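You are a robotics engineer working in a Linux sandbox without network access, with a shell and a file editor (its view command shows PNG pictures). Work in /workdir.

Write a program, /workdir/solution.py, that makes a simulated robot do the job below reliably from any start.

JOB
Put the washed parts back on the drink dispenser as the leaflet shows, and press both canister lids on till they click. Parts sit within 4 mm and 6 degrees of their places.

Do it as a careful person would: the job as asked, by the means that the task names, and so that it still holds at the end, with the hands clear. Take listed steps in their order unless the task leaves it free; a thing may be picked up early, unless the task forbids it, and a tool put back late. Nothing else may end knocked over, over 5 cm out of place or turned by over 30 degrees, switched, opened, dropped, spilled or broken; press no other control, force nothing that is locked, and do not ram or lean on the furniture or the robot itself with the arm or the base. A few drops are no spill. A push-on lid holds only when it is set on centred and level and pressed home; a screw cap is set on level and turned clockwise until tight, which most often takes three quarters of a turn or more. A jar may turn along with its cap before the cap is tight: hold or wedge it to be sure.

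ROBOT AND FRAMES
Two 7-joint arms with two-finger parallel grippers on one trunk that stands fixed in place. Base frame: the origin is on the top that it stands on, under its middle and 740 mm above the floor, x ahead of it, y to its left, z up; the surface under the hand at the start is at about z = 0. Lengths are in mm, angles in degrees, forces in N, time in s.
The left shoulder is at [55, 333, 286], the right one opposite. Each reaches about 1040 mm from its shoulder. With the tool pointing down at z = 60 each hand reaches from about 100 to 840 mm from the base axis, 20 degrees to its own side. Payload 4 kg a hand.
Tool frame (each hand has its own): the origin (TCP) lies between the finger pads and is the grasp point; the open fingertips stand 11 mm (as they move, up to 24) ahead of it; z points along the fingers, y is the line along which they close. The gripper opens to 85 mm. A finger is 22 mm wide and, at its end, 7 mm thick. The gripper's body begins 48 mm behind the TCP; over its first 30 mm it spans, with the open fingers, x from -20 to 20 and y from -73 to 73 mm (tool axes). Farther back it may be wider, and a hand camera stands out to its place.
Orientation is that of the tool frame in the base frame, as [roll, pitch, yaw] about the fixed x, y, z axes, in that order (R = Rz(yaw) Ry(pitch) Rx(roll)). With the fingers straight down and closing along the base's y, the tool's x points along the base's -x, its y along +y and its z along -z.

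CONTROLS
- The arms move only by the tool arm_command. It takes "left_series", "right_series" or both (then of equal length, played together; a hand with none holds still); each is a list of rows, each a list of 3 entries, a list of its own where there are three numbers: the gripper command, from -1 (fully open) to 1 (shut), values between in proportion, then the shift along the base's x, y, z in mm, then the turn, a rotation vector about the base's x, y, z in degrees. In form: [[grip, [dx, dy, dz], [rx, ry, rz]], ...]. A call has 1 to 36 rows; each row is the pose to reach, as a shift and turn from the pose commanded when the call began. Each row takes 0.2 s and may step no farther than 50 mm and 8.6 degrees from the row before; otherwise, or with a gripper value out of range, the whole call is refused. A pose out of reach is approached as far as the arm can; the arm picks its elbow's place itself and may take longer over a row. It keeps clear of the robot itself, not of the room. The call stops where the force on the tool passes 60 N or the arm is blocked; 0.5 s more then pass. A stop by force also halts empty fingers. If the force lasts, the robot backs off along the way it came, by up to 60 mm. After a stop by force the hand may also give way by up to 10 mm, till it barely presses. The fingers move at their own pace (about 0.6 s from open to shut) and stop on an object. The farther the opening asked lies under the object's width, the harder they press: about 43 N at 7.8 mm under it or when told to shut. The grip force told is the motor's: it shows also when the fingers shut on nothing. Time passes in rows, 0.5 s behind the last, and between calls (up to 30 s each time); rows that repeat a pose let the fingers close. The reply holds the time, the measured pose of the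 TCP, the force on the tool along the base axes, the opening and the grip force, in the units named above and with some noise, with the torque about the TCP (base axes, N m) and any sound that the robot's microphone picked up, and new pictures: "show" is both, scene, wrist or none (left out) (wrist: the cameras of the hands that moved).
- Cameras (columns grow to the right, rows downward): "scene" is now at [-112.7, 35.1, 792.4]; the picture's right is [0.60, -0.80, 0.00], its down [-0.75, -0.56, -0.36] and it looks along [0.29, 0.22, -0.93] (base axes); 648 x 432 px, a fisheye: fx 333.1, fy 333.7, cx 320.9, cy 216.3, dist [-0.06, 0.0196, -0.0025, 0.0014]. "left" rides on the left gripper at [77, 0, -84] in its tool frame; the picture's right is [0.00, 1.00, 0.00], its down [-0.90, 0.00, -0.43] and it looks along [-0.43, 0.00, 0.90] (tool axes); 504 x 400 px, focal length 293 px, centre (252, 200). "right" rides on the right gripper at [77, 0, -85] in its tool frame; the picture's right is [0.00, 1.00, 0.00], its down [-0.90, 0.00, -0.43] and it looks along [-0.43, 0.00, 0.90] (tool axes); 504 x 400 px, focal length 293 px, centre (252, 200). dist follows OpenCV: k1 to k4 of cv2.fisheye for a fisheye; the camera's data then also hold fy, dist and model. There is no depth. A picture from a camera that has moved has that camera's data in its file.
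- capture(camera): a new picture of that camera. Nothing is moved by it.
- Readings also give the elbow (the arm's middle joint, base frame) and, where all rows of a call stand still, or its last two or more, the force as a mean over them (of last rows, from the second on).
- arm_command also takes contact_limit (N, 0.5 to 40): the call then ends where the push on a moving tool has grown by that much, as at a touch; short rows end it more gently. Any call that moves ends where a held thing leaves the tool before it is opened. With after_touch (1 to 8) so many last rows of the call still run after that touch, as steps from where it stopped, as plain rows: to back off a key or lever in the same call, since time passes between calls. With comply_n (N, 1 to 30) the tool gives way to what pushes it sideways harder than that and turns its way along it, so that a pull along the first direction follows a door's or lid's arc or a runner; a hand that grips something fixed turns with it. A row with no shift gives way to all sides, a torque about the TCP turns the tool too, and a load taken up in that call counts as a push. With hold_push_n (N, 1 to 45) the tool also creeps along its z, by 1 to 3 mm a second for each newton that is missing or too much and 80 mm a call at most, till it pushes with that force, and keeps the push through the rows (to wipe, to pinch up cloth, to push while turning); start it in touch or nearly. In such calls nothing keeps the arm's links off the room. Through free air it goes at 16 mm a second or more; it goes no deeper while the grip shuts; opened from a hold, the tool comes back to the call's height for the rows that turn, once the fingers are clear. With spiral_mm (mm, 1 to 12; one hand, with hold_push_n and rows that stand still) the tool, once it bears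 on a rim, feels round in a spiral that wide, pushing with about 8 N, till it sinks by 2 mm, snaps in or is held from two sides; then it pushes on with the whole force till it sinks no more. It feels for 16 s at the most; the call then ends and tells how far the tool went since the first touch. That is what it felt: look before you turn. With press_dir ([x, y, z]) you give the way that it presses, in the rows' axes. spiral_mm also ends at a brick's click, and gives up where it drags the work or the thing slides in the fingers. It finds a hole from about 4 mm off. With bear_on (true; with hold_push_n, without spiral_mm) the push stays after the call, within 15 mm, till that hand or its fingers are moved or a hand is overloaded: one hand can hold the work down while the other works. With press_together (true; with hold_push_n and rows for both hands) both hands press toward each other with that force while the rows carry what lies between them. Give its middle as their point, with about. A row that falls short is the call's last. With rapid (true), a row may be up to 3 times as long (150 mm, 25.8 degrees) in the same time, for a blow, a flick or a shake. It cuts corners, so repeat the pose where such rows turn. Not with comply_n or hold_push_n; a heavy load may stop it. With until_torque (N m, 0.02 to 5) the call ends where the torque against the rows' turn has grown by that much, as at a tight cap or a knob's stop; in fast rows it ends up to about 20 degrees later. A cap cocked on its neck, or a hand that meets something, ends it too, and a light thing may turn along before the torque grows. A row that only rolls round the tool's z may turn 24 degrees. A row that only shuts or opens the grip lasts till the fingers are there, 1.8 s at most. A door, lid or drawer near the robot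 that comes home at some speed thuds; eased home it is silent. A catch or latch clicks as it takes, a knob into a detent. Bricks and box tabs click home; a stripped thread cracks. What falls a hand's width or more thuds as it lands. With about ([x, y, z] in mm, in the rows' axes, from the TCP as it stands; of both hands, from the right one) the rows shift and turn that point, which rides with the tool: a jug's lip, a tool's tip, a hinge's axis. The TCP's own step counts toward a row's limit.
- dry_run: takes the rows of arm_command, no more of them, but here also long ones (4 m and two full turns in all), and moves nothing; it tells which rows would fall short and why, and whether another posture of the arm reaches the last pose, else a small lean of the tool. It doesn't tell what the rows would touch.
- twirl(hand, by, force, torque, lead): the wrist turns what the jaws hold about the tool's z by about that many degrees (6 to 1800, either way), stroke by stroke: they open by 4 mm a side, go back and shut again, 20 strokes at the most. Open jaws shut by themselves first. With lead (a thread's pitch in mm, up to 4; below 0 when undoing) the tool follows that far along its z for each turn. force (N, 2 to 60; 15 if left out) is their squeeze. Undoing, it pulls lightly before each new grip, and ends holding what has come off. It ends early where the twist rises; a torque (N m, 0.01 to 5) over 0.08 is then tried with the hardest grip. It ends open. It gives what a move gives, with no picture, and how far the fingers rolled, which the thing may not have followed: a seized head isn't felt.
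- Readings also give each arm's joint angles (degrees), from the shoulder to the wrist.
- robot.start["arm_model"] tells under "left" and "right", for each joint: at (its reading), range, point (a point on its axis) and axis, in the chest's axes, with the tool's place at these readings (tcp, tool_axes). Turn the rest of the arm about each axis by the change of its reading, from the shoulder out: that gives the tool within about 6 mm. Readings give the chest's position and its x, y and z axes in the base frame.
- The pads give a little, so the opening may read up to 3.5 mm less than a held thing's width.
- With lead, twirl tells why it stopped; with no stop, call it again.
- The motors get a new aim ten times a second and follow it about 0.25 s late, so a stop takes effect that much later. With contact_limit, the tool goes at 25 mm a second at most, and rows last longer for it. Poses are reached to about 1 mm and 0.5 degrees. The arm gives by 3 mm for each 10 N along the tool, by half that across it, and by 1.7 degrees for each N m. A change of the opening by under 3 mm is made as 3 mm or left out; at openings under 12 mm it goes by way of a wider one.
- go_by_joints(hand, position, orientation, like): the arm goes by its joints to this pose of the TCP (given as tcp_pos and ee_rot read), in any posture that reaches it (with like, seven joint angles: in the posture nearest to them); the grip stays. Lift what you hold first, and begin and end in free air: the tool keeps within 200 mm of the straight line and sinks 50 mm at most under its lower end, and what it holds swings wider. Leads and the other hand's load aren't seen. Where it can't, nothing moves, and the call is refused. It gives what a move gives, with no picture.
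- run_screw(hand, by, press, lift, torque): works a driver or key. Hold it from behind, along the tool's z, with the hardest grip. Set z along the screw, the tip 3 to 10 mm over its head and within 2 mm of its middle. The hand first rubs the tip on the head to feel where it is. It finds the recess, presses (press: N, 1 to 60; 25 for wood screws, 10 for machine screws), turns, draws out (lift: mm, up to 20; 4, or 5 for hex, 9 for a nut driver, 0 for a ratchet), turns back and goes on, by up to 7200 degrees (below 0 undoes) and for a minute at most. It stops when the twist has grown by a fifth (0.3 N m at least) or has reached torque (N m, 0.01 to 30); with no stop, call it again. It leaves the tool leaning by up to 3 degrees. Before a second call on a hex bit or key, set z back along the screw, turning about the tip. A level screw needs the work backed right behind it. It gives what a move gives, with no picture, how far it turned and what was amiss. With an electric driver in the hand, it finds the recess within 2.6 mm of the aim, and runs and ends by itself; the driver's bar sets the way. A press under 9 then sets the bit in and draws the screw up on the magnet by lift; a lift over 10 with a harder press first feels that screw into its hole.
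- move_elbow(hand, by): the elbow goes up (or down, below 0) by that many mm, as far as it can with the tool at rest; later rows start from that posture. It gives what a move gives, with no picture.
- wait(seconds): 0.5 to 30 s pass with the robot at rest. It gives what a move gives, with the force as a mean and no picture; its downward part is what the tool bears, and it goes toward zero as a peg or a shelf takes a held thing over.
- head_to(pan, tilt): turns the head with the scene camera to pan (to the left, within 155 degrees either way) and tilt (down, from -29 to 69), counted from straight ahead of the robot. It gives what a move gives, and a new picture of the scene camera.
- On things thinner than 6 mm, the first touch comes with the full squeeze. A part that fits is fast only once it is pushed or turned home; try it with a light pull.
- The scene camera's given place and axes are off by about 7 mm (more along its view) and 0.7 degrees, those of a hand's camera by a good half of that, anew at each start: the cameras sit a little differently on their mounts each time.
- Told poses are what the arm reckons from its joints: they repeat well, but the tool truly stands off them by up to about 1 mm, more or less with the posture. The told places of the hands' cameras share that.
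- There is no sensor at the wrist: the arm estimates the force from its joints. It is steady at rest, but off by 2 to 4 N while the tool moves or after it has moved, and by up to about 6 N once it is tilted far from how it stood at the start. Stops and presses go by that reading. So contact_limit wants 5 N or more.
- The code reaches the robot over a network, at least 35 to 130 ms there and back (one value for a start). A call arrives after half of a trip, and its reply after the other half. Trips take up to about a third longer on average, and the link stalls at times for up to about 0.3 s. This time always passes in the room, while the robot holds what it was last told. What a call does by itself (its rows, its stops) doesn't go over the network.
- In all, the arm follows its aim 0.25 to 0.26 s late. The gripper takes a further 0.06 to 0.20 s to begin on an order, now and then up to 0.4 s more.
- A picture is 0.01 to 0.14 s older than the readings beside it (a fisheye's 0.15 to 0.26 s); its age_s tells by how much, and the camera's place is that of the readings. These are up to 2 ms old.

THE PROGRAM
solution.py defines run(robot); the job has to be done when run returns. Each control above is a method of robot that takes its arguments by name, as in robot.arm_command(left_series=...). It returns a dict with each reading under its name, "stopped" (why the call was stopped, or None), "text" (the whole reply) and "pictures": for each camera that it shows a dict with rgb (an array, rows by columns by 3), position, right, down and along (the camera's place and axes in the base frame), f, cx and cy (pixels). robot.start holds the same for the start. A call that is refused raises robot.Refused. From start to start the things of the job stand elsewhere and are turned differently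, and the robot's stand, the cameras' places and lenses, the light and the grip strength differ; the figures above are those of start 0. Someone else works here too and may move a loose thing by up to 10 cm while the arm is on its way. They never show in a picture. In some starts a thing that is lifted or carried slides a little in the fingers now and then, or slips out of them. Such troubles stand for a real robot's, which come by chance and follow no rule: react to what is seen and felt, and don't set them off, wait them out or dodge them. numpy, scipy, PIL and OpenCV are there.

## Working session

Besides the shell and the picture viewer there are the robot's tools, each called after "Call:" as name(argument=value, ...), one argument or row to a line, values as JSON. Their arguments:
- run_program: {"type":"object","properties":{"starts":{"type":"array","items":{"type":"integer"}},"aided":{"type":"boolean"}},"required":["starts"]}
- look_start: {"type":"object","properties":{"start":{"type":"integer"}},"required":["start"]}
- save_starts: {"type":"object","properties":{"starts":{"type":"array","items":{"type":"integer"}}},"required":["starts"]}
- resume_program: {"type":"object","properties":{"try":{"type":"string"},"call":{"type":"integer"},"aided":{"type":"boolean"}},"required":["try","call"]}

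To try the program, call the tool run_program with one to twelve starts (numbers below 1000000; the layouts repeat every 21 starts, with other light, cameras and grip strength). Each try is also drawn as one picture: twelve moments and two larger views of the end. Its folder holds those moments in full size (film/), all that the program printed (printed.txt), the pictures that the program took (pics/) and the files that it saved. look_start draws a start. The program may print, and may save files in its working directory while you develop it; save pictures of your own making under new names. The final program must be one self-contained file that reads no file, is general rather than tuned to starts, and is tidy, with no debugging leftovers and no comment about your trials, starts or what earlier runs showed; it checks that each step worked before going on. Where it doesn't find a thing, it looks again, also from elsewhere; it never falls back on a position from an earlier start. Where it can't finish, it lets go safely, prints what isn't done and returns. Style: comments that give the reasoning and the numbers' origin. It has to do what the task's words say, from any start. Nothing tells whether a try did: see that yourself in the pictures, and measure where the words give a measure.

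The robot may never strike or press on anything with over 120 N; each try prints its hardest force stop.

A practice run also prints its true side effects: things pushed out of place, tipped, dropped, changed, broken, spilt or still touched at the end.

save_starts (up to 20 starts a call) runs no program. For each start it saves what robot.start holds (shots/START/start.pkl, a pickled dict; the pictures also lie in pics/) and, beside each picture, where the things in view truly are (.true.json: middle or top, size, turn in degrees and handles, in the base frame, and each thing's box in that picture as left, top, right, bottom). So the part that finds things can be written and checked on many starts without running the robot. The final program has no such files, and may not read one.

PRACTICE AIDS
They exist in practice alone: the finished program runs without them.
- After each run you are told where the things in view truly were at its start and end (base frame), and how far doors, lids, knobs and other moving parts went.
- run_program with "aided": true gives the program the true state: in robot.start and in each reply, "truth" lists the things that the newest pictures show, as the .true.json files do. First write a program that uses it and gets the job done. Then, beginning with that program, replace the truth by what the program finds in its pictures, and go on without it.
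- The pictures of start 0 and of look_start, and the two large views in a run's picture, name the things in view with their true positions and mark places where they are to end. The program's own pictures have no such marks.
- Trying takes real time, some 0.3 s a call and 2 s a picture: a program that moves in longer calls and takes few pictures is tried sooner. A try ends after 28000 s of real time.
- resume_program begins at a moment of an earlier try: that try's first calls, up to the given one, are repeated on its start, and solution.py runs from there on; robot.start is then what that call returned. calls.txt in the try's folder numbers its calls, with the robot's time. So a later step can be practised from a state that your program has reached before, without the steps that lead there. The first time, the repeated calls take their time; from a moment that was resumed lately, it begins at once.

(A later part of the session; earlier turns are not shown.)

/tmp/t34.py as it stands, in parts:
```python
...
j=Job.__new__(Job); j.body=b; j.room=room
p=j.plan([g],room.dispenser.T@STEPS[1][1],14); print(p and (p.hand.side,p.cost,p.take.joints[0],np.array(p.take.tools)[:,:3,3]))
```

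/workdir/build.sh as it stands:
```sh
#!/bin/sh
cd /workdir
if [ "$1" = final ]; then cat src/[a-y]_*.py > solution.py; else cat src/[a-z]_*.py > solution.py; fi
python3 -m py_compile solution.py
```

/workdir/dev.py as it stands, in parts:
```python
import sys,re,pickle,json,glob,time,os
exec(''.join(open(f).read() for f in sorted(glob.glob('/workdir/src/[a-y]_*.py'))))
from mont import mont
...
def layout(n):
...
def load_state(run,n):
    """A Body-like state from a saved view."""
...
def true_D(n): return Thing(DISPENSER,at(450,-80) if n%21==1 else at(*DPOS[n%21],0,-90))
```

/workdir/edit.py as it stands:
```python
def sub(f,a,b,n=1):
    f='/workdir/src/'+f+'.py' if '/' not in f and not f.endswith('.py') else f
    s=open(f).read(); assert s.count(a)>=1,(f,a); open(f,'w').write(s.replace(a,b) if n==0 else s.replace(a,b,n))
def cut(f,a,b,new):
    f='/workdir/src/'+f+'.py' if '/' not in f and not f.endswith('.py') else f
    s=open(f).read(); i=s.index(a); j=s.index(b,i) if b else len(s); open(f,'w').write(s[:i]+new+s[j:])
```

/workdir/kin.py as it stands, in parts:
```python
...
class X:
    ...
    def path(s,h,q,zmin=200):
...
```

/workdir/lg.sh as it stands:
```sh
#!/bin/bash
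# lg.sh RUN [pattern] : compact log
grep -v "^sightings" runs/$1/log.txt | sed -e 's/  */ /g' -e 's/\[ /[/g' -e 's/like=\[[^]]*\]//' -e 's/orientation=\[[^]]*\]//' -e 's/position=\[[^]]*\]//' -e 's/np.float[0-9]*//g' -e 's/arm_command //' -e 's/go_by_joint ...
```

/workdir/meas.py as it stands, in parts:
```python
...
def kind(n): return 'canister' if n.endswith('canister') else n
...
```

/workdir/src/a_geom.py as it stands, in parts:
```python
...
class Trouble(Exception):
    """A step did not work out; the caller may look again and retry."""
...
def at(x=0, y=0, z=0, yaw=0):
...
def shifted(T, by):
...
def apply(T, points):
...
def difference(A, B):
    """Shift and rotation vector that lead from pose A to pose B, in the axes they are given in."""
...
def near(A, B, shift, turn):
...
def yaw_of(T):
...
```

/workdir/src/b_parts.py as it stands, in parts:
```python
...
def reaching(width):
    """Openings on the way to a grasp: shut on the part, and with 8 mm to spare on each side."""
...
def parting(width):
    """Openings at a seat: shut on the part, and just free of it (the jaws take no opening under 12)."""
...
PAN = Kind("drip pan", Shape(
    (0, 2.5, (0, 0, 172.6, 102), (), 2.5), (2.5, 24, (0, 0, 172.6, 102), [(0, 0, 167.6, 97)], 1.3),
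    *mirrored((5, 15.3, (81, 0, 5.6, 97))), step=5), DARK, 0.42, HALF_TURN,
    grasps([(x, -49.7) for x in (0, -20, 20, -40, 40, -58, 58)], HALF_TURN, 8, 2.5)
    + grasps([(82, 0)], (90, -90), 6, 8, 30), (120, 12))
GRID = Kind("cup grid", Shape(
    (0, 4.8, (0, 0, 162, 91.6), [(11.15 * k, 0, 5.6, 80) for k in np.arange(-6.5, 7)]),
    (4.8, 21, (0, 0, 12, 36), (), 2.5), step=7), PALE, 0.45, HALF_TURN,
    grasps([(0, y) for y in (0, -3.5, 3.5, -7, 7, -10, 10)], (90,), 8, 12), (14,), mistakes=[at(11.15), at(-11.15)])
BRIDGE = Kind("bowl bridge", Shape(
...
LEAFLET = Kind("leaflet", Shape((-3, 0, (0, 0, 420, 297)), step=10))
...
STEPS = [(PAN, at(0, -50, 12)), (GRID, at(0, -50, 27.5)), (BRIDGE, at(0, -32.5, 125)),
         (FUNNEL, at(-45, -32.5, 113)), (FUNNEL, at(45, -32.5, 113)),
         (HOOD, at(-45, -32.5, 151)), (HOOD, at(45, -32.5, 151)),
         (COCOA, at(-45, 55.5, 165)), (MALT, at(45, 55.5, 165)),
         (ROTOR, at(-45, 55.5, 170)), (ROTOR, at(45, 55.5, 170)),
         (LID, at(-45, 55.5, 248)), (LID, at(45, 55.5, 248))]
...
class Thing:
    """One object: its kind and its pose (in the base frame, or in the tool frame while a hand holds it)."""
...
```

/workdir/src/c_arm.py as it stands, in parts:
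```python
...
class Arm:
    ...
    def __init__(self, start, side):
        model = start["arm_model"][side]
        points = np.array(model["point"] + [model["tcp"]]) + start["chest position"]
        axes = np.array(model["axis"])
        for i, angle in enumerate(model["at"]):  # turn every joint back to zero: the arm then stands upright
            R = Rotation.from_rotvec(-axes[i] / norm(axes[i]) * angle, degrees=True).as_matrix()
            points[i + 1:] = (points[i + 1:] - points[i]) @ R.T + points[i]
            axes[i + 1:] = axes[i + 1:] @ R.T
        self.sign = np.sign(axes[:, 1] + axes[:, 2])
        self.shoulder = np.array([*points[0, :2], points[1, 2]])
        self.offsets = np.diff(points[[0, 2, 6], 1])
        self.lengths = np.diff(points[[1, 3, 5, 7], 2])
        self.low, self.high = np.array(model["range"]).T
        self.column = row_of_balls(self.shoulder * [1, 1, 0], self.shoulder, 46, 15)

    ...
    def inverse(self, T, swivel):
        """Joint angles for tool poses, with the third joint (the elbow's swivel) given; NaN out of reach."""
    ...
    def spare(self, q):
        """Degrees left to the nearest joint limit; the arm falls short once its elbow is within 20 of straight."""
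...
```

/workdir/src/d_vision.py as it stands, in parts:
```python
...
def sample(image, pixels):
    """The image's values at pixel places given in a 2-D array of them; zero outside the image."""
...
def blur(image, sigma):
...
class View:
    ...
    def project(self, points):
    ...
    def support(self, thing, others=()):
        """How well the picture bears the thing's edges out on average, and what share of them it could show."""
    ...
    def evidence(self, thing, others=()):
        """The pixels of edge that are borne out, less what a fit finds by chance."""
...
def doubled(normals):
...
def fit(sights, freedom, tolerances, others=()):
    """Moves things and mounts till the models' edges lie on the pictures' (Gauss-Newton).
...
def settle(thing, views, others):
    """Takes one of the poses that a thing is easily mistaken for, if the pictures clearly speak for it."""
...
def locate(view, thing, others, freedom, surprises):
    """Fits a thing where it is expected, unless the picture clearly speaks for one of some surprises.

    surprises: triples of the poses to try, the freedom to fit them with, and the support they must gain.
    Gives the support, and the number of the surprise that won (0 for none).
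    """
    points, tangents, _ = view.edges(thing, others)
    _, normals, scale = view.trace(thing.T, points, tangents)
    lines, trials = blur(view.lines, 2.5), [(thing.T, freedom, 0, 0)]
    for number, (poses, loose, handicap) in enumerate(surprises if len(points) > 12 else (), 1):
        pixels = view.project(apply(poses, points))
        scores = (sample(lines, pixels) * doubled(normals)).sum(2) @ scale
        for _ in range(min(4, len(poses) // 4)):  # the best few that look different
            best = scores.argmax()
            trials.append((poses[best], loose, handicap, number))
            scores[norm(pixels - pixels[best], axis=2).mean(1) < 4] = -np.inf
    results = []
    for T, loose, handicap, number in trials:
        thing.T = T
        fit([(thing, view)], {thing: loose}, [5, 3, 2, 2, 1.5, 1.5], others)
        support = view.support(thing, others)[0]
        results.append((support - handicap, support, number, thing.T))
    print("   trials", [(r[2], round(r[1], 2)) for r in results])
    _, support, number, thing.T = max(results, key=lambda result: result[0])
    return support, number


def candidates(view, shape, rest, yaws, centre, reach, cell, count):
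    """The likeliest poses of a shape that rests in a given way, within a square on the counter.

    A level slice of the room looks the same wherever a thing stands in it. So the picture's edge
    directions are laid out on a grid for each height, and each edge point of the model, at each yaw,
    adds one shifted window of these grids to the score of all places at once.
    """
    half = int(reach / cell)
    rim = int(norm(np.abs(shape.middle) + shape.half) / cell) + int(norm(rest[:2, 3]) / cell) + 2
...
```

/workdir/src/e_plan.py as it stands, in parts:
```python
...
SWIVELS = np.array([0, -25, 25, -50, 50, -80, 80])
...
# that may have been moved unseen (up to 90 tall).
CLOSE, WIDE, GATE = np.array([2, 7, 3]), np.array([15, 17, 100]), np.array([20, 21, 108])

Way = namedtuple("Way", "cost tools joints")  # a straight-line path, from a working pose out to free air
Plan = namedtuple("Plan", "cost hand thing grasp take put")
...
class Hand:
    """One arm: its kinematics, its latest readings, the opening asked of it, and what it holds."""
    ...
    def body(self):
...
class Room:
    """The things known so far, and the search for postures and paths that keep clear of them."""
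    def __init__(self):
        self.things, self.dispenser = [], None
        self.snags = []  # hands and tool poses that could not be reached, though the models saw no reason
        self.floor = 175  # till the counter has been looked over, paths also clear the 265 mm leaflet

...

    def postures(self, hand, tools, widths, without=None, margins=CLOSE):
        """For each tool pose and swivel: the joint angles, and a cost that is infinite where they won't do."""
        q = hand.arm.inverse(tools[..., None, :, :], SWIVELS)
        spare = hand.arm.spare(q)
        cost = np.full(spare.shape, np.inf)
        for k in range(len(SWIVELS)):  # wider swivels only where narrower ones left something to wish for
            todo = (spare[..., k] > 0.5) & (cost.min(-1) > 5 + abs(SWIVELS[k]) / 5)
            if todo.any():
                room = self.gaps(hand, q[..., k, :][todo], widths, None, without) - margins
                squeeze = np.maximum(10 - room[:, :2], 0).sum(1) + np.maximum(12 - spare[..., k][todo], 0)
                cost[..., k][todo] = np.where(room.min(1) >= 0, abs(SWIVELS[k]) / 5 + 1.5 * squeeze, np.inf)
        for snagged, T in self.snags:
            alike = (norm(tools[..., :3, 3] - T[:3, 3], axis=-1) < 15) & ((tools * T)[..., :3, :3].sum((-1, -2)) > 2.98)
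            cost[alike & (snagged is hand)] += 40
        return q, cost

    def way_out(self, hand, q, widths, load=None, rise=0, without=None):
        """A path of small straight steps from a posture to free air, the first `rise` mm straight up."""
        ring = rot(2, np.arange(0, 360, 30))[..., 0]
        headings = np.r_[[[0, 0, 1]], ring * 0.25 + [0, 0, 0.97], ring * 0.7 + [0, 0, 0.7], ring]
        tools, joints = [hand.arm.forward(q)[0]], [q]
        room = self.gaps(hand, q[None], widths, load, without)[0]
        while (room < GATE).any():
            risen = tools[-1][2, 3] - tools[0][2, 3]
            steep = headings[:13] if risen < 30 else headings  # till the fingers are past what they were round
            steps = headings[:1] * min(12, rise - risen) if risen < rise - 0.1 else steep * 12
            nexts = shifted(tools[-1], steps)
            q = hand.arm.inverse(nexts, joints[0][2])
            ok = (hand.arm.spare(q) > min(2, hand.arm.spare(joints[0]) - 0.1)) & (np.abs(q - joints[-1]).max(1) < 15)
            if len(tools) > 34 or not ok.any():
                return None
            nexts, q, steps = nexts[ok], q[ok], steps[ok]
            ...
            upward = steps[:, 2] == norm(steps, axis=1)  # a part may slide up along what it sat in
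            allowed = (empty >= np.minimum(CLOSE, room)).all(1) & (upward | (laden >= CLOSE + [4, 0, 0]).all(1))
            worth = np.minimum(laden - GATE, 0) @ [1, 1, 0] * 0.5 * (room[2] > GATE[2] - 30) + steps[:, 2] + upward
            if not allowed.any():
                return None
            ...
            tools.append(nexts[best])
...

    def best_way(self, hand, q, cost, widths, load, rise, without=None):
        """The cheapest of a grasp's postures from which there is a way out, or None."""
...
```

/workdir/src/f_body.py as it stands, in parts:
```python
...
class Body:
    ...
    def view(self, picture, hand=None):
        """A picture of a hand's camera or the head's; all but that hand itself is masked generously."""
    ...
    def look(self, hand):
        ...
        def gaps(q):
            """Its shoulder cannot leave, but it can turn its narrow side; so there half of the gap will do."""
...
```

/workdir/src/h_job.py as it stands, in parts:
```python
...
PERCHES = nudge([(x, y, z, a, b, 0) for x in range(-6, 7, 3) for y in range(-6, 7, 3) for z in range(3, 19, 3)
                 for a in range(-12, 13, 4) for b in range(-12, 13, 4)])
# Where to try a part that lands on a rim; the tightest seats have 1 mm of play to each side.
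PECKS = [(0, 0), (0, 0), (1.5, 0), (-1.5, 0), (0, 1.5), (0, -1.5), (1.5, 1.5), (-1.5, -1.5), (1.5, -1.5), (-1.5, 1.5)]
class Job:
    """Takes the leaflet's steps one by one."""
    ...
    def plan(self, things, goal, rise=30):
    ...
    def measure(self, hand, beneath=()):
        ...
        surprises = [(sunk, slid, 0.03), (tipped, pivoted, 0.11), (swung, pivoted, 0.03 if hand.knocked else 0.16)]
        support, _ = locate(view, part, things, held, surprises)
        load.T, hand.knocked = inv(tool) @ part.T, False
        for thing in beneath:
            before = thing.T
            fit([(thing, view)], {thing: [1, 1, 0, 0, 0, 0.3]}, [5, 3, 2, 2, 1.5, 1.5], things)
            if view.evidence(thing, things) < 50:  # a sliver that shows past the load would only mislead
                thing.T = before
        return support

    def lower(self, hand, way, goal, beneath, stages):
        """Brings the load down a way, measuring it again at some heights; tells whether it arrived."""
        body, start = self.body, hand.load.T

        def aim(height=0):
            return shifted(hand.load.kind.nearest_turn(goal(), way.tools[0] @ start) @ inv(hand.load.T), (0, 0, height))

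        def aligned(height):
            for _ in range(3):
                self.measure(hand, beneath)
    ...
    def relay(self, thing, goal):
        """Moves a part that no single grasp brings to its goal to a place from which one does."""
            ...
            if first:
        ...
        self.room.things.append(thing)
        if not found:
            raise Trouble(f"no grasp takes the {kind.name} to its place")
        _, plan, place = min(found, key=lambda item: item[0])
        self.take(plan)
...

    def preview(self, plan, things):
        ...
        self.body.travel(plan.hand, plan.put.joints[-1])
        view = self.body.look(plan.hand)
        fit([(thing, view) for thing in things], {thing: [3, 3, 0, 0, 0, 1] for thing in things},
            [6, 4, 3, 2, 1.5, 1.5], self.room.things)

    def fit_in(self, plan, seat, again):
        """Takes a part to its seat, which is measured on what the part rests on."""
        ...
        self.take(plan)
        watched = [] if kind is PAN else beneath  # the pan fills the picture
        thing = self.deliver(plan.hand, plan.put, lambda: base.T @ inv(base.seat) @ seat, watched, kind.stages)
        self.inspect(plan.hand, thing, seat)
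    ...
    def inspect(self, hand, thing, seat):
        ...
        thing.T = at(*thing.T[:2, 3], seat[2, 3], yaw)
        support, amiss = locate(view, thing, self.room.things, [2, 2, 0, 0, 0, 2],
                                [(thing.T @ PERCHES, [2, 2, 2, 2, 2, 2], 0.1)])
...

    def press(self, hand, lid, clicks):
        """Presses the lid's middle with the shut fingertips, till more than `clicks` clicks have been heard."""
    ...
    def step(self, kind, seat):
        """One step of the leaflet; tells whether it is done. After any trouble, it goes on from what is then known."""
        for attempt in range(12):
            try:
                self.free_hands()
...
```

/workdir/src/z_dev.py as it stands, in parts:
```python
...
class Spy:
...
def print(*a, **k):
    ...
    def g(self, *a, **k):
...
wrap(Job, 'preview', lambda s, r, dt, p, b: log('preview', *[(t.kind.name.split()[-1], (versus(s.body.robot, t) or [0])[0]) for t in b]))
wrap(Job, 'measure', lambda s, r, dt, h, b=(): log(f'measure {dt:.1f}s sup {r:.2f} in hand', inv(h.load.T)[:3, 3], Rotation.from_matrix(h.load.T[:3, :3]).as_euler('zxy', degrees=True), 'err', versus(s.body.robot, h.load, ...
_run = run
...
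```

```bash
cd /workdir; cat > /tmp/e3.py <<'EOF'
import sys; sys.path.insert(0,'/workdir')
from edit import *
cut('h_job','''        support, _ = locate(view, part, things, held, surprises)''','''    def lower(self''','''        locate(view, part, things, held, surprises)
        load.T, hand.knocked = inv(tool) @ part.T, False
        self.register(view, beneath, things)

    def register(self, view, beneath, things):
        """Measures the dispenser, and then what sits on it; each camera places them a little differently."""
        freedom = [1, 1, 0, 0, 0, 0.3]
        for thing in beneath:
            before, whole = thing.T, thing is self.room.dispenser
            locate(view, thing, things, freedom, [(before @ SLIDES, freedom, 0.08 if whole else 0.2)])
            if view.evidence(thing, things) < 50:  # a sliver that shows past the load would only mislead
                thing.T = before
            elif whole:
                for other in things:
                    if other.seat is not None and other is not thing:
                        other.T = thing.T @ inv(before) @ other.T

''')
cut('h_job','''        view = self.body.look(plan.hand)
        fit(''','''    def fit_in(''','''        self.register(self.body.look(plan.hand), things, self.room.things)

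''')
sub('h_job','''        watched = [] if kind is PAN else beneath  # the pan fills the picture
''','''        watched = beneath[:-1] if kind in (PAN, GRID) else beneath  # these two hide what they go on
''')
cut('h_job','''        support, amiss = locate(view, thing''','''    def press(''','''        locate(view, thing, self.room.things, [2, 2, 0, 0, 0, 2], [(thing.T @ PERCHES, [2] * 6, 0.1)])
        settle(thing, [view], self.room.things)
        raised = (apply(thing.T, kind.shape.hull) - kind.shape.hull)[:, 2].max() - seat[2, 3]
        print("   sits", difference(seat, inv(D.T) @ thing.T), round(view.support(thing, self.room.things)[0], 2), raised)
        if raised > 4 or not near(D.T @ seat, thing.T, 6, 5):  # the lowest rim that it can be caught on is 6 high
            raise Trouble(f"the {kind.name} does not sit in its place")
        thing.T = at(*thing.T[:2, 3], seat[2, 3], yaw_of(thing.T))

''')
sub('h_job','''# Where to try a part''','''SLIDES = at(*np.mgrid[-4:5, -4:5].reshape(2, -1))  # rims are 3 wide, so a fit may catch on the wrong side of one
# Where to try a part''')
sub('d_vision','''    Gives the support, and the number of the surprise that won (0 for none).
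''','')
cut('d_vision','''    lines, trials = blur(view.lines, 2.5)''','''def candidates(''','''    lines, trials = blur(view.lines, 2.5), [(thing.T, freedom, 0)]
    for poses, loose, handicap in surprises if len(points) > 12 else ():
        pixels = view.project(apply(poses, points))
        scores = (sample(lines, pixels) * doubled(normals)).sum(2) @ scale
        for _ in range(min(4, len(poses) // 4)):  # the best few that look different
            best = scores.argmax()
            trials.append((poses[best], loose, handicap))
            scores[norm(pixels - pixels[best], axis=2).mean(1) < 4] = -np.inf
    results = []
    for thing.T, loose, handicap in trials:
        fit([(thing, view)], {thing: loose}, [5, 3, 2, 2, 1.5, 1.5], others)
        results.append((view.support(thing, others)[0] - handicap, thing.T))
    thing.T = max(results, key=lambda result: result[0])[1]


''')
sub('z_dev',"f'measure {dt:.1f}s sup {r:.2f} in hand'","f'measure {dt:.1f}s in hand'")
EOF
python3 /tmp/e3.py; sed -i 's/for thing.T, loose, handicap in trials:/for T, loose, handicap in trials:\n        thing.T = T/' src/d_vision.py; ./build.sh; grep -n "locate(" src/*.py
cat > /tmp/t39.py <<'EOF'
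import sys; sys.path.insert(0,'/workdir')
from dev import *
run='022_start34'; n=int(sorted(glob.glob(f'runs/{run}/v*.pkl'))[-1][-7:-4])
b=load_state(run,n); room=b.room
room.things=[t for t in room.things if t.kind is not GRID]; g=Thing(GRID,at(154,37,0,4)); room.things.append(g)
goal=room.dispenser.T@STEPS[1][1]
for h in b.hands:
    for i,gr in enumerate(GRID.takes):
        load=Thing(GRID,inv(gr.tool)); r=[]
        for T,w,rise in ((g.T,reaching(12),0),(goal,parting(12),14)):
            q,c=room.postures(h,T@GRID.turns@gr.tool,w,g); way=room.best_way(h,q,c,w,load,rise,g); r.append((round(float(c.min()),0),way is not None))
        if np.isfinite(r[0][0]) : print(h.side,i,gr.tool[1,2].round(2),r)
EOF
python3 /tmp/t39.py | awk '{print}' | cut -c1-80 | paste - - - | head -30
```

```text
src/d_vision.py:192:def locate(view, thing, others, freedom, surprises):
src/g_find.py:226:                    locate(view, leaning, things, [3] * 6, [(T @ LEANS, [3] * 6, 0)])
src/h_job.py:97:        locate(view, part, things, held, surprises)
src/h_job.py:106:            locate(view, thing, things, freedom, [(before @ SLIDES, freedom, 0.08 if whole else 0.2)])
src/h_job.py:227:        locate(view, thing, self.room.things, [2, 2, 0, 0, 0, 2], [(thing.T @ PERCHES, [2] * 6, 0.1)])
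left 1 0.21 [(19.0, False), (inf, False)]	left 2 -0.21 [(19.0, False), (inf, False)]	left 7 0.74 [(3.0, True), (inf, False)]
left 8 -0.74 [(8.0, True), (inf, False)]	left 9 0.0 [(18.0, True), (inf, False)]	left 10 0.21 [(21.0, False), (inf, False)]
left 11 -0.21 [(21.0, False), (inf, False)]	left 16 0.74 [(0.0, True), (inf, False)]	left 17 -0.74 [(10.0, True), (inf, False)]
left 18 0.0 [(14.0, True), (inf, False)]	left 19 0.21 [(21.0, False), (inf, False)]	left 20 -0.21 [(21.0, False), (inf, False)]
left 25 0.74 [(5.0, True), (inf, False)]	left 26 -0.74 [(5.0, True), (inf, False)]	left 27 0.0 [(16.0, True), (inf, False)]
left 28 0.21 [(27.0, False), (inf, False)]	left 29 -0.21 [(24.0, False), (inf, False)]	left 32 0.59 [(14.0, True), (inf, False)]
left 34 0.74 [(0.0, True), (inf, False)]	left 35 -0.74 [(12.0, True), (inf, False)]	left 36 0.0 [(12.0, True), (inf, False)]
left 37 0.21 [(24.0, False), (inf, False)]	left 38 -0.21 [(27.0, False), (inf, False)]	left 42 -0.59 [(19.0, True), (inf, False)]
left 43 0.74 [(7.0, True), (inf, False)]	left 44 -0.74 [(5.0, True), (inf, False)]	left 45 0.0 [(13.0, True), (inf, False)]
left 46 0.21 [(33.0, False), (inf, False)]	left 47 -0.21 [(25.0, False), (inf, False)]	left 50 0.59 [(12.0, True), (inf, False)]
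left 52 0.74 [(0.0, True), (inf, False)]	left 53 -0.74 [(14.0, True), (inf, False)]	left 54 0.0 [(11.0, True), (inf, False)]
left 55 0.21 [(25.0, False), (inf, False)]	left 56 -0.21 [(33.0, False), (inf, False)]	left 60 -0.59 [(17.0, True), (inf, False)]
left 61 0.74 [(9.0, True), (inf, False)]	left 62 -0.74 [(5.0, True), (inf, False)]	right 1 0.21 [(2.0, True), (inf, False)]
right 2 -0.21 [(10.0, True), (inf, False)]	right 3 0.41 [(0.0, True), (inf, False)]	right 4 -0.41 [(5.0, True), (inf, False)]
right 5 0.59 [(0.0, True), (inf, False)]	right 6 -0.59 [(5.0, True), (inf, False)]	right 9 0.0 [(14.0, True), (26.0, False)]
right 10 0.21 [(0.0, True), (inf, False)]	right 11 -0.21 [(11.0, True), (inf, False)]	right 12 0.41 [(0.0, True), (inf, False)]
right 13 -0.41 [(5.0, True), (inf, False)]	right 14 0.59 [(0.0, True), (inf, False)]	right 15 -0.59 [(5.0, True), (inf, False)]
right 18 0.0 [(14.0, True), (inf, False)]	right 19 0.21 [(6.0, True), (inf, False)]	right 20 -0.21 [(7.0, True), (inf, False)]
right 21 0.41 [(0.0, True), (inf, False)]	right 22 -0.41 [(5.0, True), (inf, False)]	right 23 0.59 [(0.0, True), (inf, False)]
right 24 -0.59 [(5.0, True), (inf, False)]	right 27 0.0 [(12.0, True), (inf, False)]	right 28 0.21 [(0.0, True), (inf, False)]
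right 29 -0.21 [(14.0, True), (inf, False)]	right 30 0.41 [(0.0, True), (inf, False)]	right 31 -0.41 [(5.0, True), (inf, False)]
right 32 0.59 [(0.0, True), (inf, False)]	right 33 -0.59 [(5.0, True), (inf, False)]	right 36 0.0 [(12.0, True), (inf, False)]
right 37 0.21 [(9.0, True), (inf, False)]	right 38 -0.21 [(8.0, True), (inf, False)]	right 39 0.41 [(0.0, True), (inf, False)]
right 40 -0.41 [(5.0, True), (inf, False)]	right 41 0.59 [(0.0, True), (inf, False)]	right 42 -0.59 [(5.0, True), (inf, False)]
right 45 0.0 [(9.0, True), (inf, False)]	right 46 0.21 [(0.0, True), (inf, False)]	right 47 -0.21 [(16.0, True), (inf, False)]
right 48 0.41 [(0.0, True), (inf, False)]	right 49 -0.41 [(5.0, True), (inf, False)]	right 50 0.59 [(0.0, True), (inf, False)]
right 51 -0.59 [(5.0, True), (inf, False)]	right 54 0.0 [(9.0, True), (inf, False)]	right 55 0.21 [(11.0, True), (inf, False)]
right 56 -0.21 [(8.0, True), (inf, False)]	right 57 0.41 [(0.0, True), (inf, False)]	right 58 -0.41 [(5.0, True), (inf, False)]
right 59 0.59 [(0.0, True), (inf, False)]	right 60 -0.59 [(5.0, True), (inf, False)]	
```

```bash
cd /workdir; cat >> /tmp/t34.py <<'EOF'
Job.take=lambda s,p: print('take',p.hand.side,p.cost)
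Job.deliver=lambda s,h,w,goal: (print('to',goal()[:3,3]),g)[1]
t0=time.time()
try: j.relay(g,room.dispenser.T@STEPS[1][1])
except Trouble as e: print(e)
print(time.time()-t0, [(t.kind.name,t.T[:3,3]) for t in room.things if t.seat is not None], room.dispenser.T, len(room.snags))
goal=room.dispenser.T@STEPS[1][1]
for h in b.hands:
    for i,gr in enumerate(GRID.takes):
        load=Thing(GRID,inv(gr.tool)); w=parting(12)
        q,c=room.postures(h,goal@GRID.turns@gr.tool,w,g); way=room.best_way(h,q,c,w,load,14,g)
        if np.isfinite(c.min()): print(h.side,i,gr.tool[1,3].round(),gr.tool[1,2].round(2),c.min(),way is not None,q[np.unravel_index(c.argmin(),c.shape)].round())
EOF
python3 /tmp/t34.py; ./lg.sh 022_start34 "PLAN|preview|sits" | cut -c1-200 | head; ./lg.sh 024_start34 "PLAN|preview|sits" | cut -c1-200 | head -5
```

```text
None
no grasp takes the cup grid to its place
13.261009693145752 [('dispenser', array([268.8, 349.6,  -0. ])), ('drip pan', array([218.6, 349.2,  12. ]))] [[ -0.    1.   -0.  268.8]
 [ -1.   -0.    0.  349.6]
 [  0.    0.    1.   -0. ]
 [  0.    0.    0.    1. ]] 0
right 9 -4.0 0.0 26.12877059366586 False [ 77.  68.   0.  35.   0.  77. 103.]
PLAN 0.8s ('right', 'drip pan', 63, [-55.2, -49.7, 34.1], [-0.21, 0.0, -0.98], [65.1, 35.3, 0. , 123.2, 34.1, 20. , -99.2], [80.4, 65.7, 0. , 44.9, -2.5, 57.7, 11.3])
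preview ('dispenser', [-0.2, -0.7, -0. , 0.1])
>> sits [-0.8 -0.3 0. -0. 0. -0.3] 0.47 0
PLAN 0.7s ('right', 'cup grid', 42, [0. , -3.5, 32.5], [0.0, 0.0, -1.0], [66.8, 39.9, 0. , 108.1, -0. , 32. , 26.9], [76.9, 68.3, 0. , 35. , 0. , 76.8, 103.2])
PLAN 0.7s ('right', 'cup grid', 41, [0. , -3.5, 32.5], [0.0, 0.0, -1.0], [66.5, 39.7, 0. , 108.5, -0. , 31.7, 27.1], [76.9, 68.3, 0. , 35. , 0. , 76.8, 103.2])
preview ('dispenser', [-1.2, -0.4, -0. , -0. ]) ('pan', [-1.4, 0.2, -0. , -0.1])
PLAN 1.4s ('right', 'drip pan', 63, [-55.2, -49.7, 34.1], [-0.21, 0.0, -0.98], [65.2, 35.3, 0. , 123.2, 34.1, 20. , -99.2], [80.4, 65.6, 0. , 45. , -2.5, 57.6, 11.3])
preview ('dispenser', [-0.5, -0.6, -0. , 0.2])
>> sits [-0.7 -0.3 0. -0. 0. -0.3] 0.46 0
PLAN 0.6s ('right', 'cup grid', 42, [0. , -3.5, 32.5], [0.0, 0.0, -1.0], [66.7, 39.9, 0. , 108.2, 0. , 32. , 27. ], [77. , 68.3, 0. , 35. , 0. , 76.7, 103.2])
>> sits [1.7 -0. 0. -0. 0. 0.3] 0.69 0
```

```bash
cd /workdir; cat > /tmp/t40.py <<'EOF'
import sys; sys.path.insert(0,'/workdir')
from dev import *
run='022_start34'; n=int(sorted(glob.glob(f'runs/{run}/v*.pkl'))[-1][-7:-4])
b=load_state(run,n); room=b.room
room.things=[t for t in room.things if t.kind is not GRID]
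goal=room.dispenser.T@STEPS[1][1]
for h in b.hands:
    for i,gr in enumerate(GRID.takes):
        for k,T in enumerate(goal@GRID.turns@gr.tool):
            q=h.arm.inverse(T,SWIVELS); sp=h.arm.spare(q); ok=sp>0.5
            if ok.any():
                G=room.gaps(h,q[ok],parting(12)); j=(G-CLOSE)[:,:2].min(1).argmax()
                if (G[j]-CLOSE).min()>-9: print(h.side,i,k,(inv(goal)@T)[1,3].round(1),T[0,2].round(2),'cam',T[0,0].round(),q[ok][j].round(),G[j])
EOF
python3 /tmp/t40.py
```

```text
right 0 0 0.0 0.0 cam -1.0 [ 83.  69.  25.  35. -24.  79. 111.] [ 1.  10.5 35.5]
right 9 0 -3.5 0.0 cam -1.0 [ 64.  82. -80.  33.  77.  92.  83.] [ 4.5  7.1 35.5]
right 18 0 3.5 0.0 cam -1.0 [ 83.  69.  25.  35. -24.  79. 111.] [-2.5 14.  35.5]
right 27 0 -7.0 0.0 cam -1.0 [ 84.  69.  25.  36. -24.  78. 111.] [ 8.   3.6 35.5]
right 36 0 7.0 0.0 cam -1.0 [ 88.  73.  50.  35. -47.  84. 118.] [-6.  17.4 35.5]
right 45 0 -10.0 0.0 cam -1.0 [ 71.  70. -25.  35.  24.  78.  94.] [11.   0.7 35.5]
```

```bash
cd /workdir; python3 - <<'EOF'
import sys; sys.path.insert(0,'/workdir')
from edit import *
sub('c_arm','self.shoulder, 46, 15)','self.shoulder, 46, 30)')
sub('b_parts','for y in (0, -3.5, 3.5, -7, 7, -10, 10)]','for y in (0, -2, 2, -3.5, 3.5, -5, 5, -7, 7, -10, 10)]')
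EOF
cat > /tmp/t41.py <<'EOF'
__import__('sys').path.insert(0,'/workdir')
from dev import *
from multiprocessing import Pool
# how many grasps can do each put, with the dispenser's estimate off
def one(n):
    st=pickle.load(open(f'shots/{n}/start.pkl','rb')); H=[Hand(st,s) for s in ('left','right')]; H[0].other,H[1].other=H[1],H[0]
    res=[]
    for off in ((0,0),(-2,0),(2,0),(0,2),(0,-2)):
        room=Room(); D=true_D(n); D.T=shifted(D.T,(*off,0)); room.things=[t for t in layout(n) if t.kind is LEAFLET]+[D]; room.floor=0; room.dispenser=D; row=[]
        for kind,seat in STEPS:
            goal=D.T@seat; cnt=0
            for h in H:
                for gr in kind.takes:
                    if cnt>=5: break
                    w=parting(gr.width); q,c=room.postures(h,goal@kind.turns@gr.tool,w)
                    cnt+=room.best_way(h,q,c,w,Thing(kind,inv(gr.tool)),kind.stages[0]) is not None
            row.append(cnt); t=Thing(kind,goal); t.seat=seat; room.things.append(t)
        res.append(''.join(map(str,row)))
    return f'{n} {true_D(n).T[:2,3]} '+' '.join(res)
with Pool(2) as p:
    for o in p.imap(one,[0,1,2,4,12,3,19,15,5,18,10]): print(o,flush=True)
EOF
time python3 /tmp/t41.py
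```

```text
0 [270. 300.] 5455555555555 5355555555555 5455555555555 5355555555555 5455555555555
1 [450. -80.] 5555555555555 5555555555555 5555555555555 5555555555555 5555555555555
2 [270. 350.] 2255555555555 2155555555555 4355555555555 4155555555555 2255555555555
4 [270. 600.] 5555555555555 5555555555555 5555555555555 5555555555555 5555555555555
12 [270. 500.] 5455555555555 5355555555555 5555555555555 5555555555555 5355555555555
3 [320. 650.] 5555555555555 5555555555555 5555555555555 5555555555555 5555555555555
19 [320. 550.] 5555555555555 5555555555555 5555555555555 5555555555555 5555555555555
15 [320. 450.] 5555555555555 5555555555555 5555555555555 5555555555555 5555555555555
5 [320. 350.] 5555555555555 5555555555555 5555555555555 5555555555555 5555555555555
18 [320. 300.] 5555555555555 5555555555555 5555555555555 5555555555555 5555555555555
10 [320. 250.] 5555555555555 5555555555555 5555555555555 5555555555555 5555555555555
real	2m24.255s
user	4m25.583s
sys	0m0.155s
```

```bash
cd /workdir; python3 - <<'EOF'
import sys; sys.path.insert(0,'/workdir')
from edit import *
sub('e_plan','''CLOSE, WIDE, GATE = np.array([2, 7, 3]), np.array([15, 17, 100]), np.array([20, 21, 108])
''','''CLOSE, WIDE, GATE = np.array([2, 7, 3]), np.array([15, 17, 100]), np.array([20, 21, 108])
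TIGHT = np.array([-1, 5, 3])  # where nothing else is left: the models are that unsure, and a touch stops the hand
''')
sub('e_plan','''        self.things, self.dispenser = [], None
''','''        self.things, self.dispenser, self.close = [], None, CLOSE
''')
sub('e_plan','def postures(self, hand, tools, widths, without=None, margins=CLOSE):','def postures(self, hand, tools, widths, without=None):')
sub('e_plan','widths, None, without) - margins','widths, None, without) - self.close')
sub('e_plan','''            allowed = (empty >= np.minimum(CLOSE, room)).all(1) & (upward | (laden >= CLOSE + [4, 0, 0]).all(1))
''','''            allowed = (empty >= np.minimum(self.close, room)).all(1) & (upward | (laden >= CLOSE + [4, 0, 0]).all(1))
''')
sub('h_job','''        if not found:
            raise Trouble(f"no grasp''','''        if not found:
            self.room.close = TIGHT
            raise Trouble(f"no grasp''')
sub('h_job','''        for attempt in range(12):
''','''        self.room.close = CLOSE
        for attempt in range(12):
''')
EOF
./build.sh; python3 /tmp/t34.py | head -5
```

```text
None
take right 20.385760201196415
to [318.6  49.5   0. ]
10.774304151535034 [('dispenser', array([268.8, 349.6,  -0. ])), ('drip pan', array([218.6, 349.2,  12. ]))] [[ -0.    1.   -0.  268.8]
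 [ -1.   -0.    0.  349.6]
```

Call:
run_program(
  starts=[22,27,43,33,35,36,38,39],
  aided=true,
)

```text
start 22: the program ran to its end; ended at 744 s after 381 calls; force stops 0; side effects: none; picture: runs/025_start22/film.png
truly, at the start (base frame, mm): drip pan middle [913.0, 9.0, 12.0], turned 90.0 degrees; cup grid middle [725.0, -53.0, 11.0], turned 80.0 degrees; bowl bridge middle [605.0, -88.0, 13.0], turned 92.0 degrees; mixing funnel middle [162.0, 182.0, 23.0], turned 87.0 degrees; steam hood middle [113.0, -173.0, 10.0], turned 179.0 degrees; cocoa canister middle [280.0, -77.0, 45.0], turned -4.0 degrees; powder rotor middle [127.0, -71.0, 37.0], turned -85.0 degrees; mixing funnel middle [364.0, 126.0, 23.0], turned 106.0 degrees; steam hood middle [219.0, -318.0, 10.0], turned 150.0 degrees; malt canister middle [187.0, 37.0, 45.0], turned -179.0 degrees; powder rotor middle [-108.0, -225.0, 37.0], turned -166.0 degrees; canister lid middle [658.0, -339.0, 10.0], turned -90.0 degrees; canister lid middle [804.0, -216.0, 10.0], turned 36.0 degrees; drink dispenser middle [450.0, -80.0, 87.0], turned 0.0 degrees
truly, at the end (base frame, mm): drip pan middle [450.0, -130.0, 24.0], turned -180.0 degrees; cup grid middle [450.0, -130.0, 38.0], turned 180.0 degrees; bowl bridge middle [451.0, -112.0, 138.0], turned 0.0 degrees; mixing funnel middle [496.0, -112.0, 136.0], turned 42.0 degrees; steam hood middle [497.0, -112.0, 161.0], turned -167.0 degrees; cocoa canister middle [405.0, -51.0, 210.0], turned 0.0 degrees; powder rotor middle [405.0, -23.0, 207.0], turned -100.0 degrees; mixing funnel middle [406.0, -112.0, 136.0], turned 91.0 degrees; steam hood middle [406.0, -112.0, 161.0], turned -165.0 degrees; malt canister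 middle [496.0, -51.0, 210.0], turned 0.0 degrees; powder rotor middle [495.0, -24.0, 207.0], turned -180.0 degrees; canister lid middle [406.0, -24.0, 258.0], turned -180.0 degrees; canister lid middle [496.0, -24.0, 258.0], turned 180.0 degrees; drink dispenser middle [450.0, -80.0, 87.0], turned 0.0 degrees; leaflet middle [763.0, 263.0, 133.0], turned -10.0 degrees

start 27: the program ran to its end; ended at 675 s after 357 calls; force stops 0; side effects: none; picture: runs/025_start27/film.png
truly, at the start (base frame, mm): drip pan middle [182.0, -30.0, 12.0], turned 8.0 degrees; cup grid middle [141.0, 139.0, 11.0], turned -138.0 degrees; bowl bridge middle [439.0, 23.0, 13.0], turned -85.0 degrees; mixing funnel middle [546.0, 670.0, 23.0], turned -69.0 degrees; steam hood middle [292.0, 683.0, 10.0], turned -44.0 degrees; cocoa canister middle [381.0, 554.0, 45.0], turned -80.0 degrees; powder rotor middle [550.0, 852.0, 37.0], turned -128.0 degrees; mixing funnel middle [280.0, 867.0, 23.0], turned 123.0 degrees; steam hood middle [232.0, 554.0, 10.0], turned 161.0 degrees; malt canister middle [127.0, 802.0, 45.0], turned -96.0 degrees; powder rotor middle [437.0, 743.0, 37.0], turned 80.0 degrees; canister lid middle [366.0, -174.0, 10.0], turned 113.0 degrees; canister lid middle [78.0, -208.0, 10.0], turned 86.0 degrees; drink dispenser middle [320.0, 350.0, 87.0], turned -90.0 degrees
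truly, at the end (base frame, mm): drip pan middle [269.0, 349.0, 24.0], turned -90.0 degrees; cup grid middle [269.0, 349.0, 38.0], turned 89.0 degrees; bowl bridge middle [287.0, 350.0, 138.0], turned -90.0 degrees; mixing funnel middle [288.0, 305.0, 136.0], turned -84.0 degrees; steam hood middle [289.0, 396.0, 161.0], turned -119.0 degrees; cocoa canister middle [349.0, 396.0, 210.0], turned -90.0 degrees; mixing funnel middle [288.0, 396.0, 136.0], turned 93.0 degrees; steam hood middle [288.0, 305.0, 161.0], turned 102.0 degrees; malt canister middle [350.0, 305.0, 210.0], turned -90.0 degrees; canister lid middle [376.0, 396.0, 258.0], turned 90.0 degrees; canister lid middle [377.0, 305.0, 258.0], turned 90.0 degrees; drink dispenser middle [320.0, 350.0, 87.0], turned -90.0 degrees; leaflet middle [649.0, 12.0, 133.0], turned -98.0 degrees

start 43: the program ran to its end; ended at 813 s after 409 calls; force stops 0; side effects: none; picture: runs/025_start43/film.png
truly, at the start (base frame, mm): drip pan middle [913.0, 9.0, 12.0], turned 90.0 degrees; cup grid middle [725.0, -53.0, 11.0], turned 80.0 degrees; bowl bridge middle [605.0, -88.0, 13.0], turned 92.0 degrees; mixing funnel middle [162.0, 182.0, 23.0], turned 87.0 degrees; steam hood middle [113.0, -173.0, 10.0], turned 179.0 degrees; cocoa canister middle [280.0, -77.0, 45.0], turned -4.0 degrees; powder rotor middle [127.0, -71.0, 37.0], turned -85.0 degrees; mixing funnel middle [364.0, 126.0, 23.0], turned 106.0 degrees; steam hood middle [219.0, -318.0, 10.0], turned 150.0 degrees; malt canister middle [187.0, 37.0, 45.0], turned -179.0 degrees; powder rotor middle [-108.0, -225.0, 37.0], turned -166.0 degrees; canister lid middle [658.0, -339.0, 10.0], turned -90.0 degrees;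 canister lid middle [804.0, -216.0, 10.0], turned 36.0 degrees; drink dispenser middle [450.0, -80.0, 87.0], turned 0.0 degrees
truly, at the end (base frame, mm): drip pan middle [450.0, -131.0, 24.0], turned 180.0 degrees; cup grid middle [452.0, -130.0, 38.0], turned 180.0 degrees; bowl bridge middle [451.0, -113.0, 138.0], turned 0.0 degrees; mixing funnel middle [496.0, -112.0, 136.0], turned 42.0 degrees; steam hood middle [406.0, -113.0, 161.0], turned -136.0 degrees; cocoa canister middle [406.0, -51.0, 210.0], turned 0.0 degrees; powder rotor middle [406.0, -24.0, 207.0], turned -90.0 degrees; mixing funnel middle [406.0, -113.0, 136.0], turned 86.0 degrees; steam hood middle [497.0, -112.0, 161.0], turned 150.0 degrees; malt canister middle [496.0, -50.0, 210.0], turned 0.0 degrees; powder rotor middle [496.0, -23.0, 207.0], turned 9.0 degrees; canister lid middle [406.0, -24.0, 258.0], turned 0.0 degrees; canister lid middle [496.0, -23.0, 258.0], turned 0.0 degrees; leaflet middle [763.0, 263.0, 133.0], turned -10.0 degrees; drink dispenser middle [450.0, -80.0, 87.0], turned 0.0 degrees

start 33: the program ran to its end; ended at 603 s after 335 calls; force stops 0; side effects: none; picture: runs/025_start33/film.png
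truly, at the start (base frame, mm): drip pan middle [208.0, 137.0, 12.0], turned 60.0 degrees; cup grid middle [131.0, -70.0, 11.0], turned -77.0 degrees; bowl bridge middle [285.0, 296.0, 13.0], turned 2.0 degrees; mixing funnel middle [524.0, 783.0, 23.0], turned -24.0 degrees; steam hood middle [72.0, 661.0, 10.0], turned -80.0 degrees; cocoa canister middle [242.0, 665.0, 45.0], turned -92.0 degrees; powder rotor middle [318.0, 853.0, 37.0], turned -163.0 degrees; mixing funnel middle [491.0, 636.0, 23.0], turned -57.0 degrees; steam hood middle [277.0, 937.0, 10.0], turned 30.0 degrees; malt canister middle [236.0, 758.0, 45.0], turned -78.0 degrees; powder rotor middle [425.0, 746.0, 37.0], turned -88.0 degrees; canister lid middle [399.0, -10.0, 10.0], turned 26.0 degrees; canister lid middle [426.0, 146.0, 10.0], turned -105.0 degrees; leaflet middle [603.0, 149.0, 133.0], turned -92.0 degrees; tiffin lid middle [315.0, -148.0, 10.0], turned -90.0 degrees
truly, at the end (base frame, mm): drip pan middle [220.0, 499.0, 24.0], turned -90.0 degrees; cup grid middle [221.0, 500.0, 38.0], turned 90.0 degrees; bowl bridge middle [237.0, 501.0, 138.0], turned 90.0 degrees; mixing funnel middle [237.0, 456.0, 136.0], turned -39.0 degrees; steam hood middle [237.0, 546.0, 161.0], turned -110.0 degrees; cocoa canister middle [299.0, 546.0, 210.0], turned -90.0 degrees; mixing funnel middle [237.0, 546.0, 136.0], turned -27.0 degrees; steam hood middle [238.0, 456.0, 161.0], turned -135.0 degrees; malt canister middle [299.0, 456.0, 210.0], turned -90.0 degrees; canister lid middle [326.0, 456.0, 258.0], turned 90.0 degrees; canister lid middle [326.0, 546.0, 258.0], turned 90.0 degrees; tiffin lid middle [315.0, -148.0, 10.0], turned -90.0 degrees; medium tiffin tin middle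 [213.0, -245.0, 24.0], turned -90.0 degrees; tiffin handle middle [308.0, -315.0, 21.0], turned -90.0 degrees; drink dispenser middle [270.0, 500.0, 87.0], turned -90.0 degrees; deep tiffin tin middle [213.0, -382.0, 28.0], turned -90.0 degrees

start 35: the program ran to its end; ended at 601 s after 186 calls; force stops 0; side effects: none; picture: runs/025_start35/film.png
truly, at the start (base frame, mm): drip pan middle [198.0, -130.0, 12.0], turned -92.0 degrees; cup grid middle [249.0, 61.0, 11.0], turned 11.0 degrees; bowl bridge middle [315.0, 182.0, 13.0], turned 0.0 degrees; mixing funnel middle [49.0, 613.0, 23.0], turned 33.0 degrees; steam hood middle [398.0, 574.0, 10.0], turned 14.0 degrees; cocoa canister middle [589.0, 511.0, 45.0], turned 92.0 degrees; powder rotor middle [248.0, 788.0, 37.0], turned -30.0 degrees; mixing funnel middle [367.0, 779.0, 23.0], turned -63.0 degrees; malt canister middle [189.0, 588.0, 45.0], turned -69.0 degrees; powder rotor middle [520.0, 645.0, 37.0], turned 114.0 degrees; canister lid middle [459.0, 50.0, 10.0], turned 114.0 degrees; canister lid middle [468.0, -121.0, 10.0], turned -55.0 degrees; drink dispenser middle [320.0, 350.0, 87.0], turned -90.0 degrees
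truly, at the end (base frame, mm): drip pan middle [269.0, 350.0, 24.0], turned 90.0 degrees; cup grid middle [249.0, 61.0, 11.0], turned 11.0 degrees; bowl bridge middle [315.0, 182.0, 13.0], turned 0.0 degrees; mixing funnel middle [49.0, 613.0, 23.0], turned 33.0 degrees; steam hood middle [398.0, 574.0, 10.0], turned 14.0 degrees; cocoa canister middle [589.0, 511.0, 45.0], turned 92.0 degrees; powder rotor middle [248.0, 788.0, 37.0], turned -30.0 degrees; mixing funnel middle [367.0, 779.0, 23.0], turned -63.0 degrees; steam hood middle [307.0, 911.0, 10.0], turned 7.0 degrees; malt canister middle [189.0, 588.0, 45.0], turned -69.0 degrees; powder rotor middle [520.0, 645.0, 37.0], turned 114.0 degrees; canister lid middle [459.0, 50.0, 10.0], turned 114.0 degrees; canister lid middle [468.0, -121.0, 10.0], turned -55.0 degrees; drink dispenser middle [320.0, 350.0, 87.0], turned -90.0 degrees; leaflet middle [674.0, 42.0, 133.0], turned -83.0 degrees

start 36: the program ran to its end; ended at 728 s after 398 calls; force stops 0; side effects: none; picture: runs/025_start36/film.png
truly, at the start (base frame, mm): drip pan middle [447.0, 86.0, 12.0], turned -92.0 degrees; cup grid middle [293.0, 178.0, 11.0], turned 0.0 degrees; bowl bridge middle [342.0, 285.0, 13.0], turned 4.0 degrees; mixing funnel middle [172.0, 624.0, 23.0], turned -4.0 degrees; steam hood middle [140.0, 480.0, 10.0], turned -133.0 degrees; cocoa canister middle [511.0, 714.0, 45.0], turned -87.0 degrees; powder rotor middle [111.0, 809.0, 37.0], turned -144.0 degrees; mixing funnel middle [457.0, 974.0, 23.0], turned 19.0 degrees; steam hood middle [285.0, 984.0, 10.0], turned -9.0 degrees; malt canister middle [317.0, 736.0, 45.0], turned -128.0 degrees; powder rotor middle [407.0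, 613.0, 37.0], turned 138.0 degrees; canister lid middle [163.0, 97.0, 10.0], turned 7.0 degrees; canister lid middle [425.0, -88.0, 10.0], turned -100.0 degrees; leaflet middle [641.0, 67.0, 133.0], turned -97.0 degrees; tiffin lid middle [365.0, -198.0, 10.0], turned -90.0 degrees
truly, at the end (base frame, mm): drip pan middle [270.0, 450.0, 24.0], turned -90.0 degrees; cup grid middle [270.0, 449.0, 38.0], turned 90.0 degrees; bowl bridge middle [287.0, 450.0, 138.0], turned 90.0 degrees; mixing funnel middle [288.0, 496.0, 136.0], turned -19.0 degrees; steam hood middle [288.0, 405.0, 161.0], turned -178.0 degrees; cocoa canister middle [349.0, 496.0, 210.0], turned -90.0 degrees; mixing funnel middle [288.0, 405.0, 136.0], turned 79.0 degrees; steam hood middle [289.0, 496.0, 161.0], turned -9.0 degrees; malt canister middle [350.0, 405.0, 210.0], turned -90.0 degrees; canister lid middle [377.0, 405.0, 258.0], turned 90.0 degrees; canister lid middle [376.0, 496.0, 258.0], turned 90.0 degrees; drink dispenser middle [320.0, 450.0, 87.0], turned -90.0 degrees; leaflet middle [641.0, 67.0, 133.0], turned -97.0 degrees; tiffin lid middle [365.0, -198.0, 10.0], turned -90.0 degrees; tiffin handle middle [358.0, -365.0, 21.0], turned -90.0 degrees

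start 38: the program ran to its end; ended at 746 s after 392 calls; force stops 0; side effects: none; picture: runs/025_start38/film.png
truly, at the start (base frame, mm): drip pan middle [248.0, -50.0, 12.0], turned 0.0 degrees; cup grid middle [262.0, 79.0, 11.0], turned 0.0 degrees; bowl bridge middle [335.0, 180.0, 13.0], turned 0.0 degrees; mixing funnel middle [298.0, 776.0, 23.0], turned -58.0 degrees; steam hood middle [470.0, 527.0, 10.0], turned -158.0 degrees; cocoa canister middle [195.0, 510.0, 45.0], turned 84.0 degrees; powder rotor middle [421.0, 865.0, 37.0], turned 179.0 degrees; mixing funnel middle [60.0, 867.0, 23.0], turned -33.0 degrees; steam hood middle [75.0, 580.0, 10.0], turned 84.0 degrees; malt canister middle [251.0, 628.0, 45.0], turned -95.0 degrees; powder rotor middle [399.0, 729.0, 37.0], turned 172.0 degrees; canister lid middle [273.0, -179.0, 10.0], turned -2.0 degrees; canister lid middle [67.0, -106.0, 10.0], turned 8.0 degrees; leaflet middle [599.0, 88.0, 133.0], turned -79.0 degrees; drink dispenser middle [270.0, 350.0, 87.0], turned -90.0 degrees
truly, at the end (base frame, mm): drip pan middle [219.0, 351.0, 24.0], turned 90.0 degrees; cup grid middle [219.0, 352.0, 38.0], turned 90.0 degrees; bowl bridge middle [237.0, 350.0, 138.0], turned 90.0 degrees; mixing funnel middle [238.0, 395.0, 136.0], turned -89.0 degrees; steam hood middle [238.0, 395.0, 161.0], turned -159.0 degrees; cocoa canister middle [300.0, 396.0, 210.0], turned -90.0 degrees; mixing funnel middle [238.0, 305.0, 136.0], turned 176.0 degrees; steam hood middle [239.0, 305.0, 161.0], turned -7.0 degrees; malt canister middle [300.0, 305.0, 210.0], turned -90.0 degrees; canister lid middle [326.0, 396.0, 258.0], turned -90.0 degrees; canister lid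 middle [327.0, 305.0, 258.0], turned 90.0 degrees; drink dispenser middle [270.0, 350.0, 87.0], turned -90.0 degrees; leaflet middle [599.0, 88.0, 133.0], turned -79.0 degrees

start 39: the program ran to its end; ended at 761 s after 388 calls; force stops 0; side effects: none; picture: runs/025_start39/film.png
truly, at the start (base frame, mm): drip pan middle [405.0, -138.0, 12.0], turned -73.0 degrees; cup grid middle [411.0, 49.0, 11.0], turned 178.0 degrees; bowl bridge middle [364.0, 144.0, 13.0], turned -178.0 degrees; mixing funnel middle [234.0, 804.0, 23.0], turned 18.0 degrees; steam hood middle [64.0, 566.0, 10.0], turned -141.0 degrees; cocoa canister middle [298.0, 516.0, 45.0], turned -121.0 degrees; powder rotor middle [590.0, 455.0, 37.0], turned 142.0 degrees; steam hood middle [366.0, 629.0, 10.0], turned 60.0 degrees; malt canister middle [498.0, 668.0, 45.0], turned -144.0 degrees; powder rotor middle [507.0, 489.0, 37.0], turned 169.0 degrees; canister lid middle [218.0, 44.0, 10.0], turned 160.0 degrees; canister lid middle [214.0, -258.0, 10.0], turned -17.0 degrees; leaflet middle [615.0, -15.0, 133.0], turned -91.0 degrees; drink dispenser middle [320.0, 300.0, 87.0], turned -90.0 degrees
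truly, at the end (base frame, mm): drip pan middle [270.0, 301.0, 24.0], turned -90.0 degrees; cup grid middle [270.0, 302.0, 38.0], turned -91.0 degrees; bowl bridge middle [287.0, 300.0, 138.0], turned -90.0 degrees; mixing funnel middle [287.0, 345.0, 136.0], turned -27.0 degrees; steam hood middle [288.0, 254.0, 161.0], turned 95.0 degrees; cocoa canister middle [348.0, 345.0, 210.0], turned -90.0 degrees; mixing funnel middle [287.0, 254.0, 136.0], turned 121.0 degrees; steam hood middle [288.0, 346.0, 161.0], turned 15.0 degrees; malt canister middle [347.0, 255.0, 210.0], turned -90.0 degrees; powder rotor middle [373.0, 256.0, 207.0], turned 179.0 degrees; canister lid middle [374.0, 256.0, 259.0], turned 90.0 degrees; canister lid middle [375.0, 345.0, 258.0], turned 90.0 degrees; drink dispenser middle [320.0, 300.0, 87.0], turned -90.0 degrees; leaflet middle [615.0, -15.0, 133.0], turned -91.0 degrees
```

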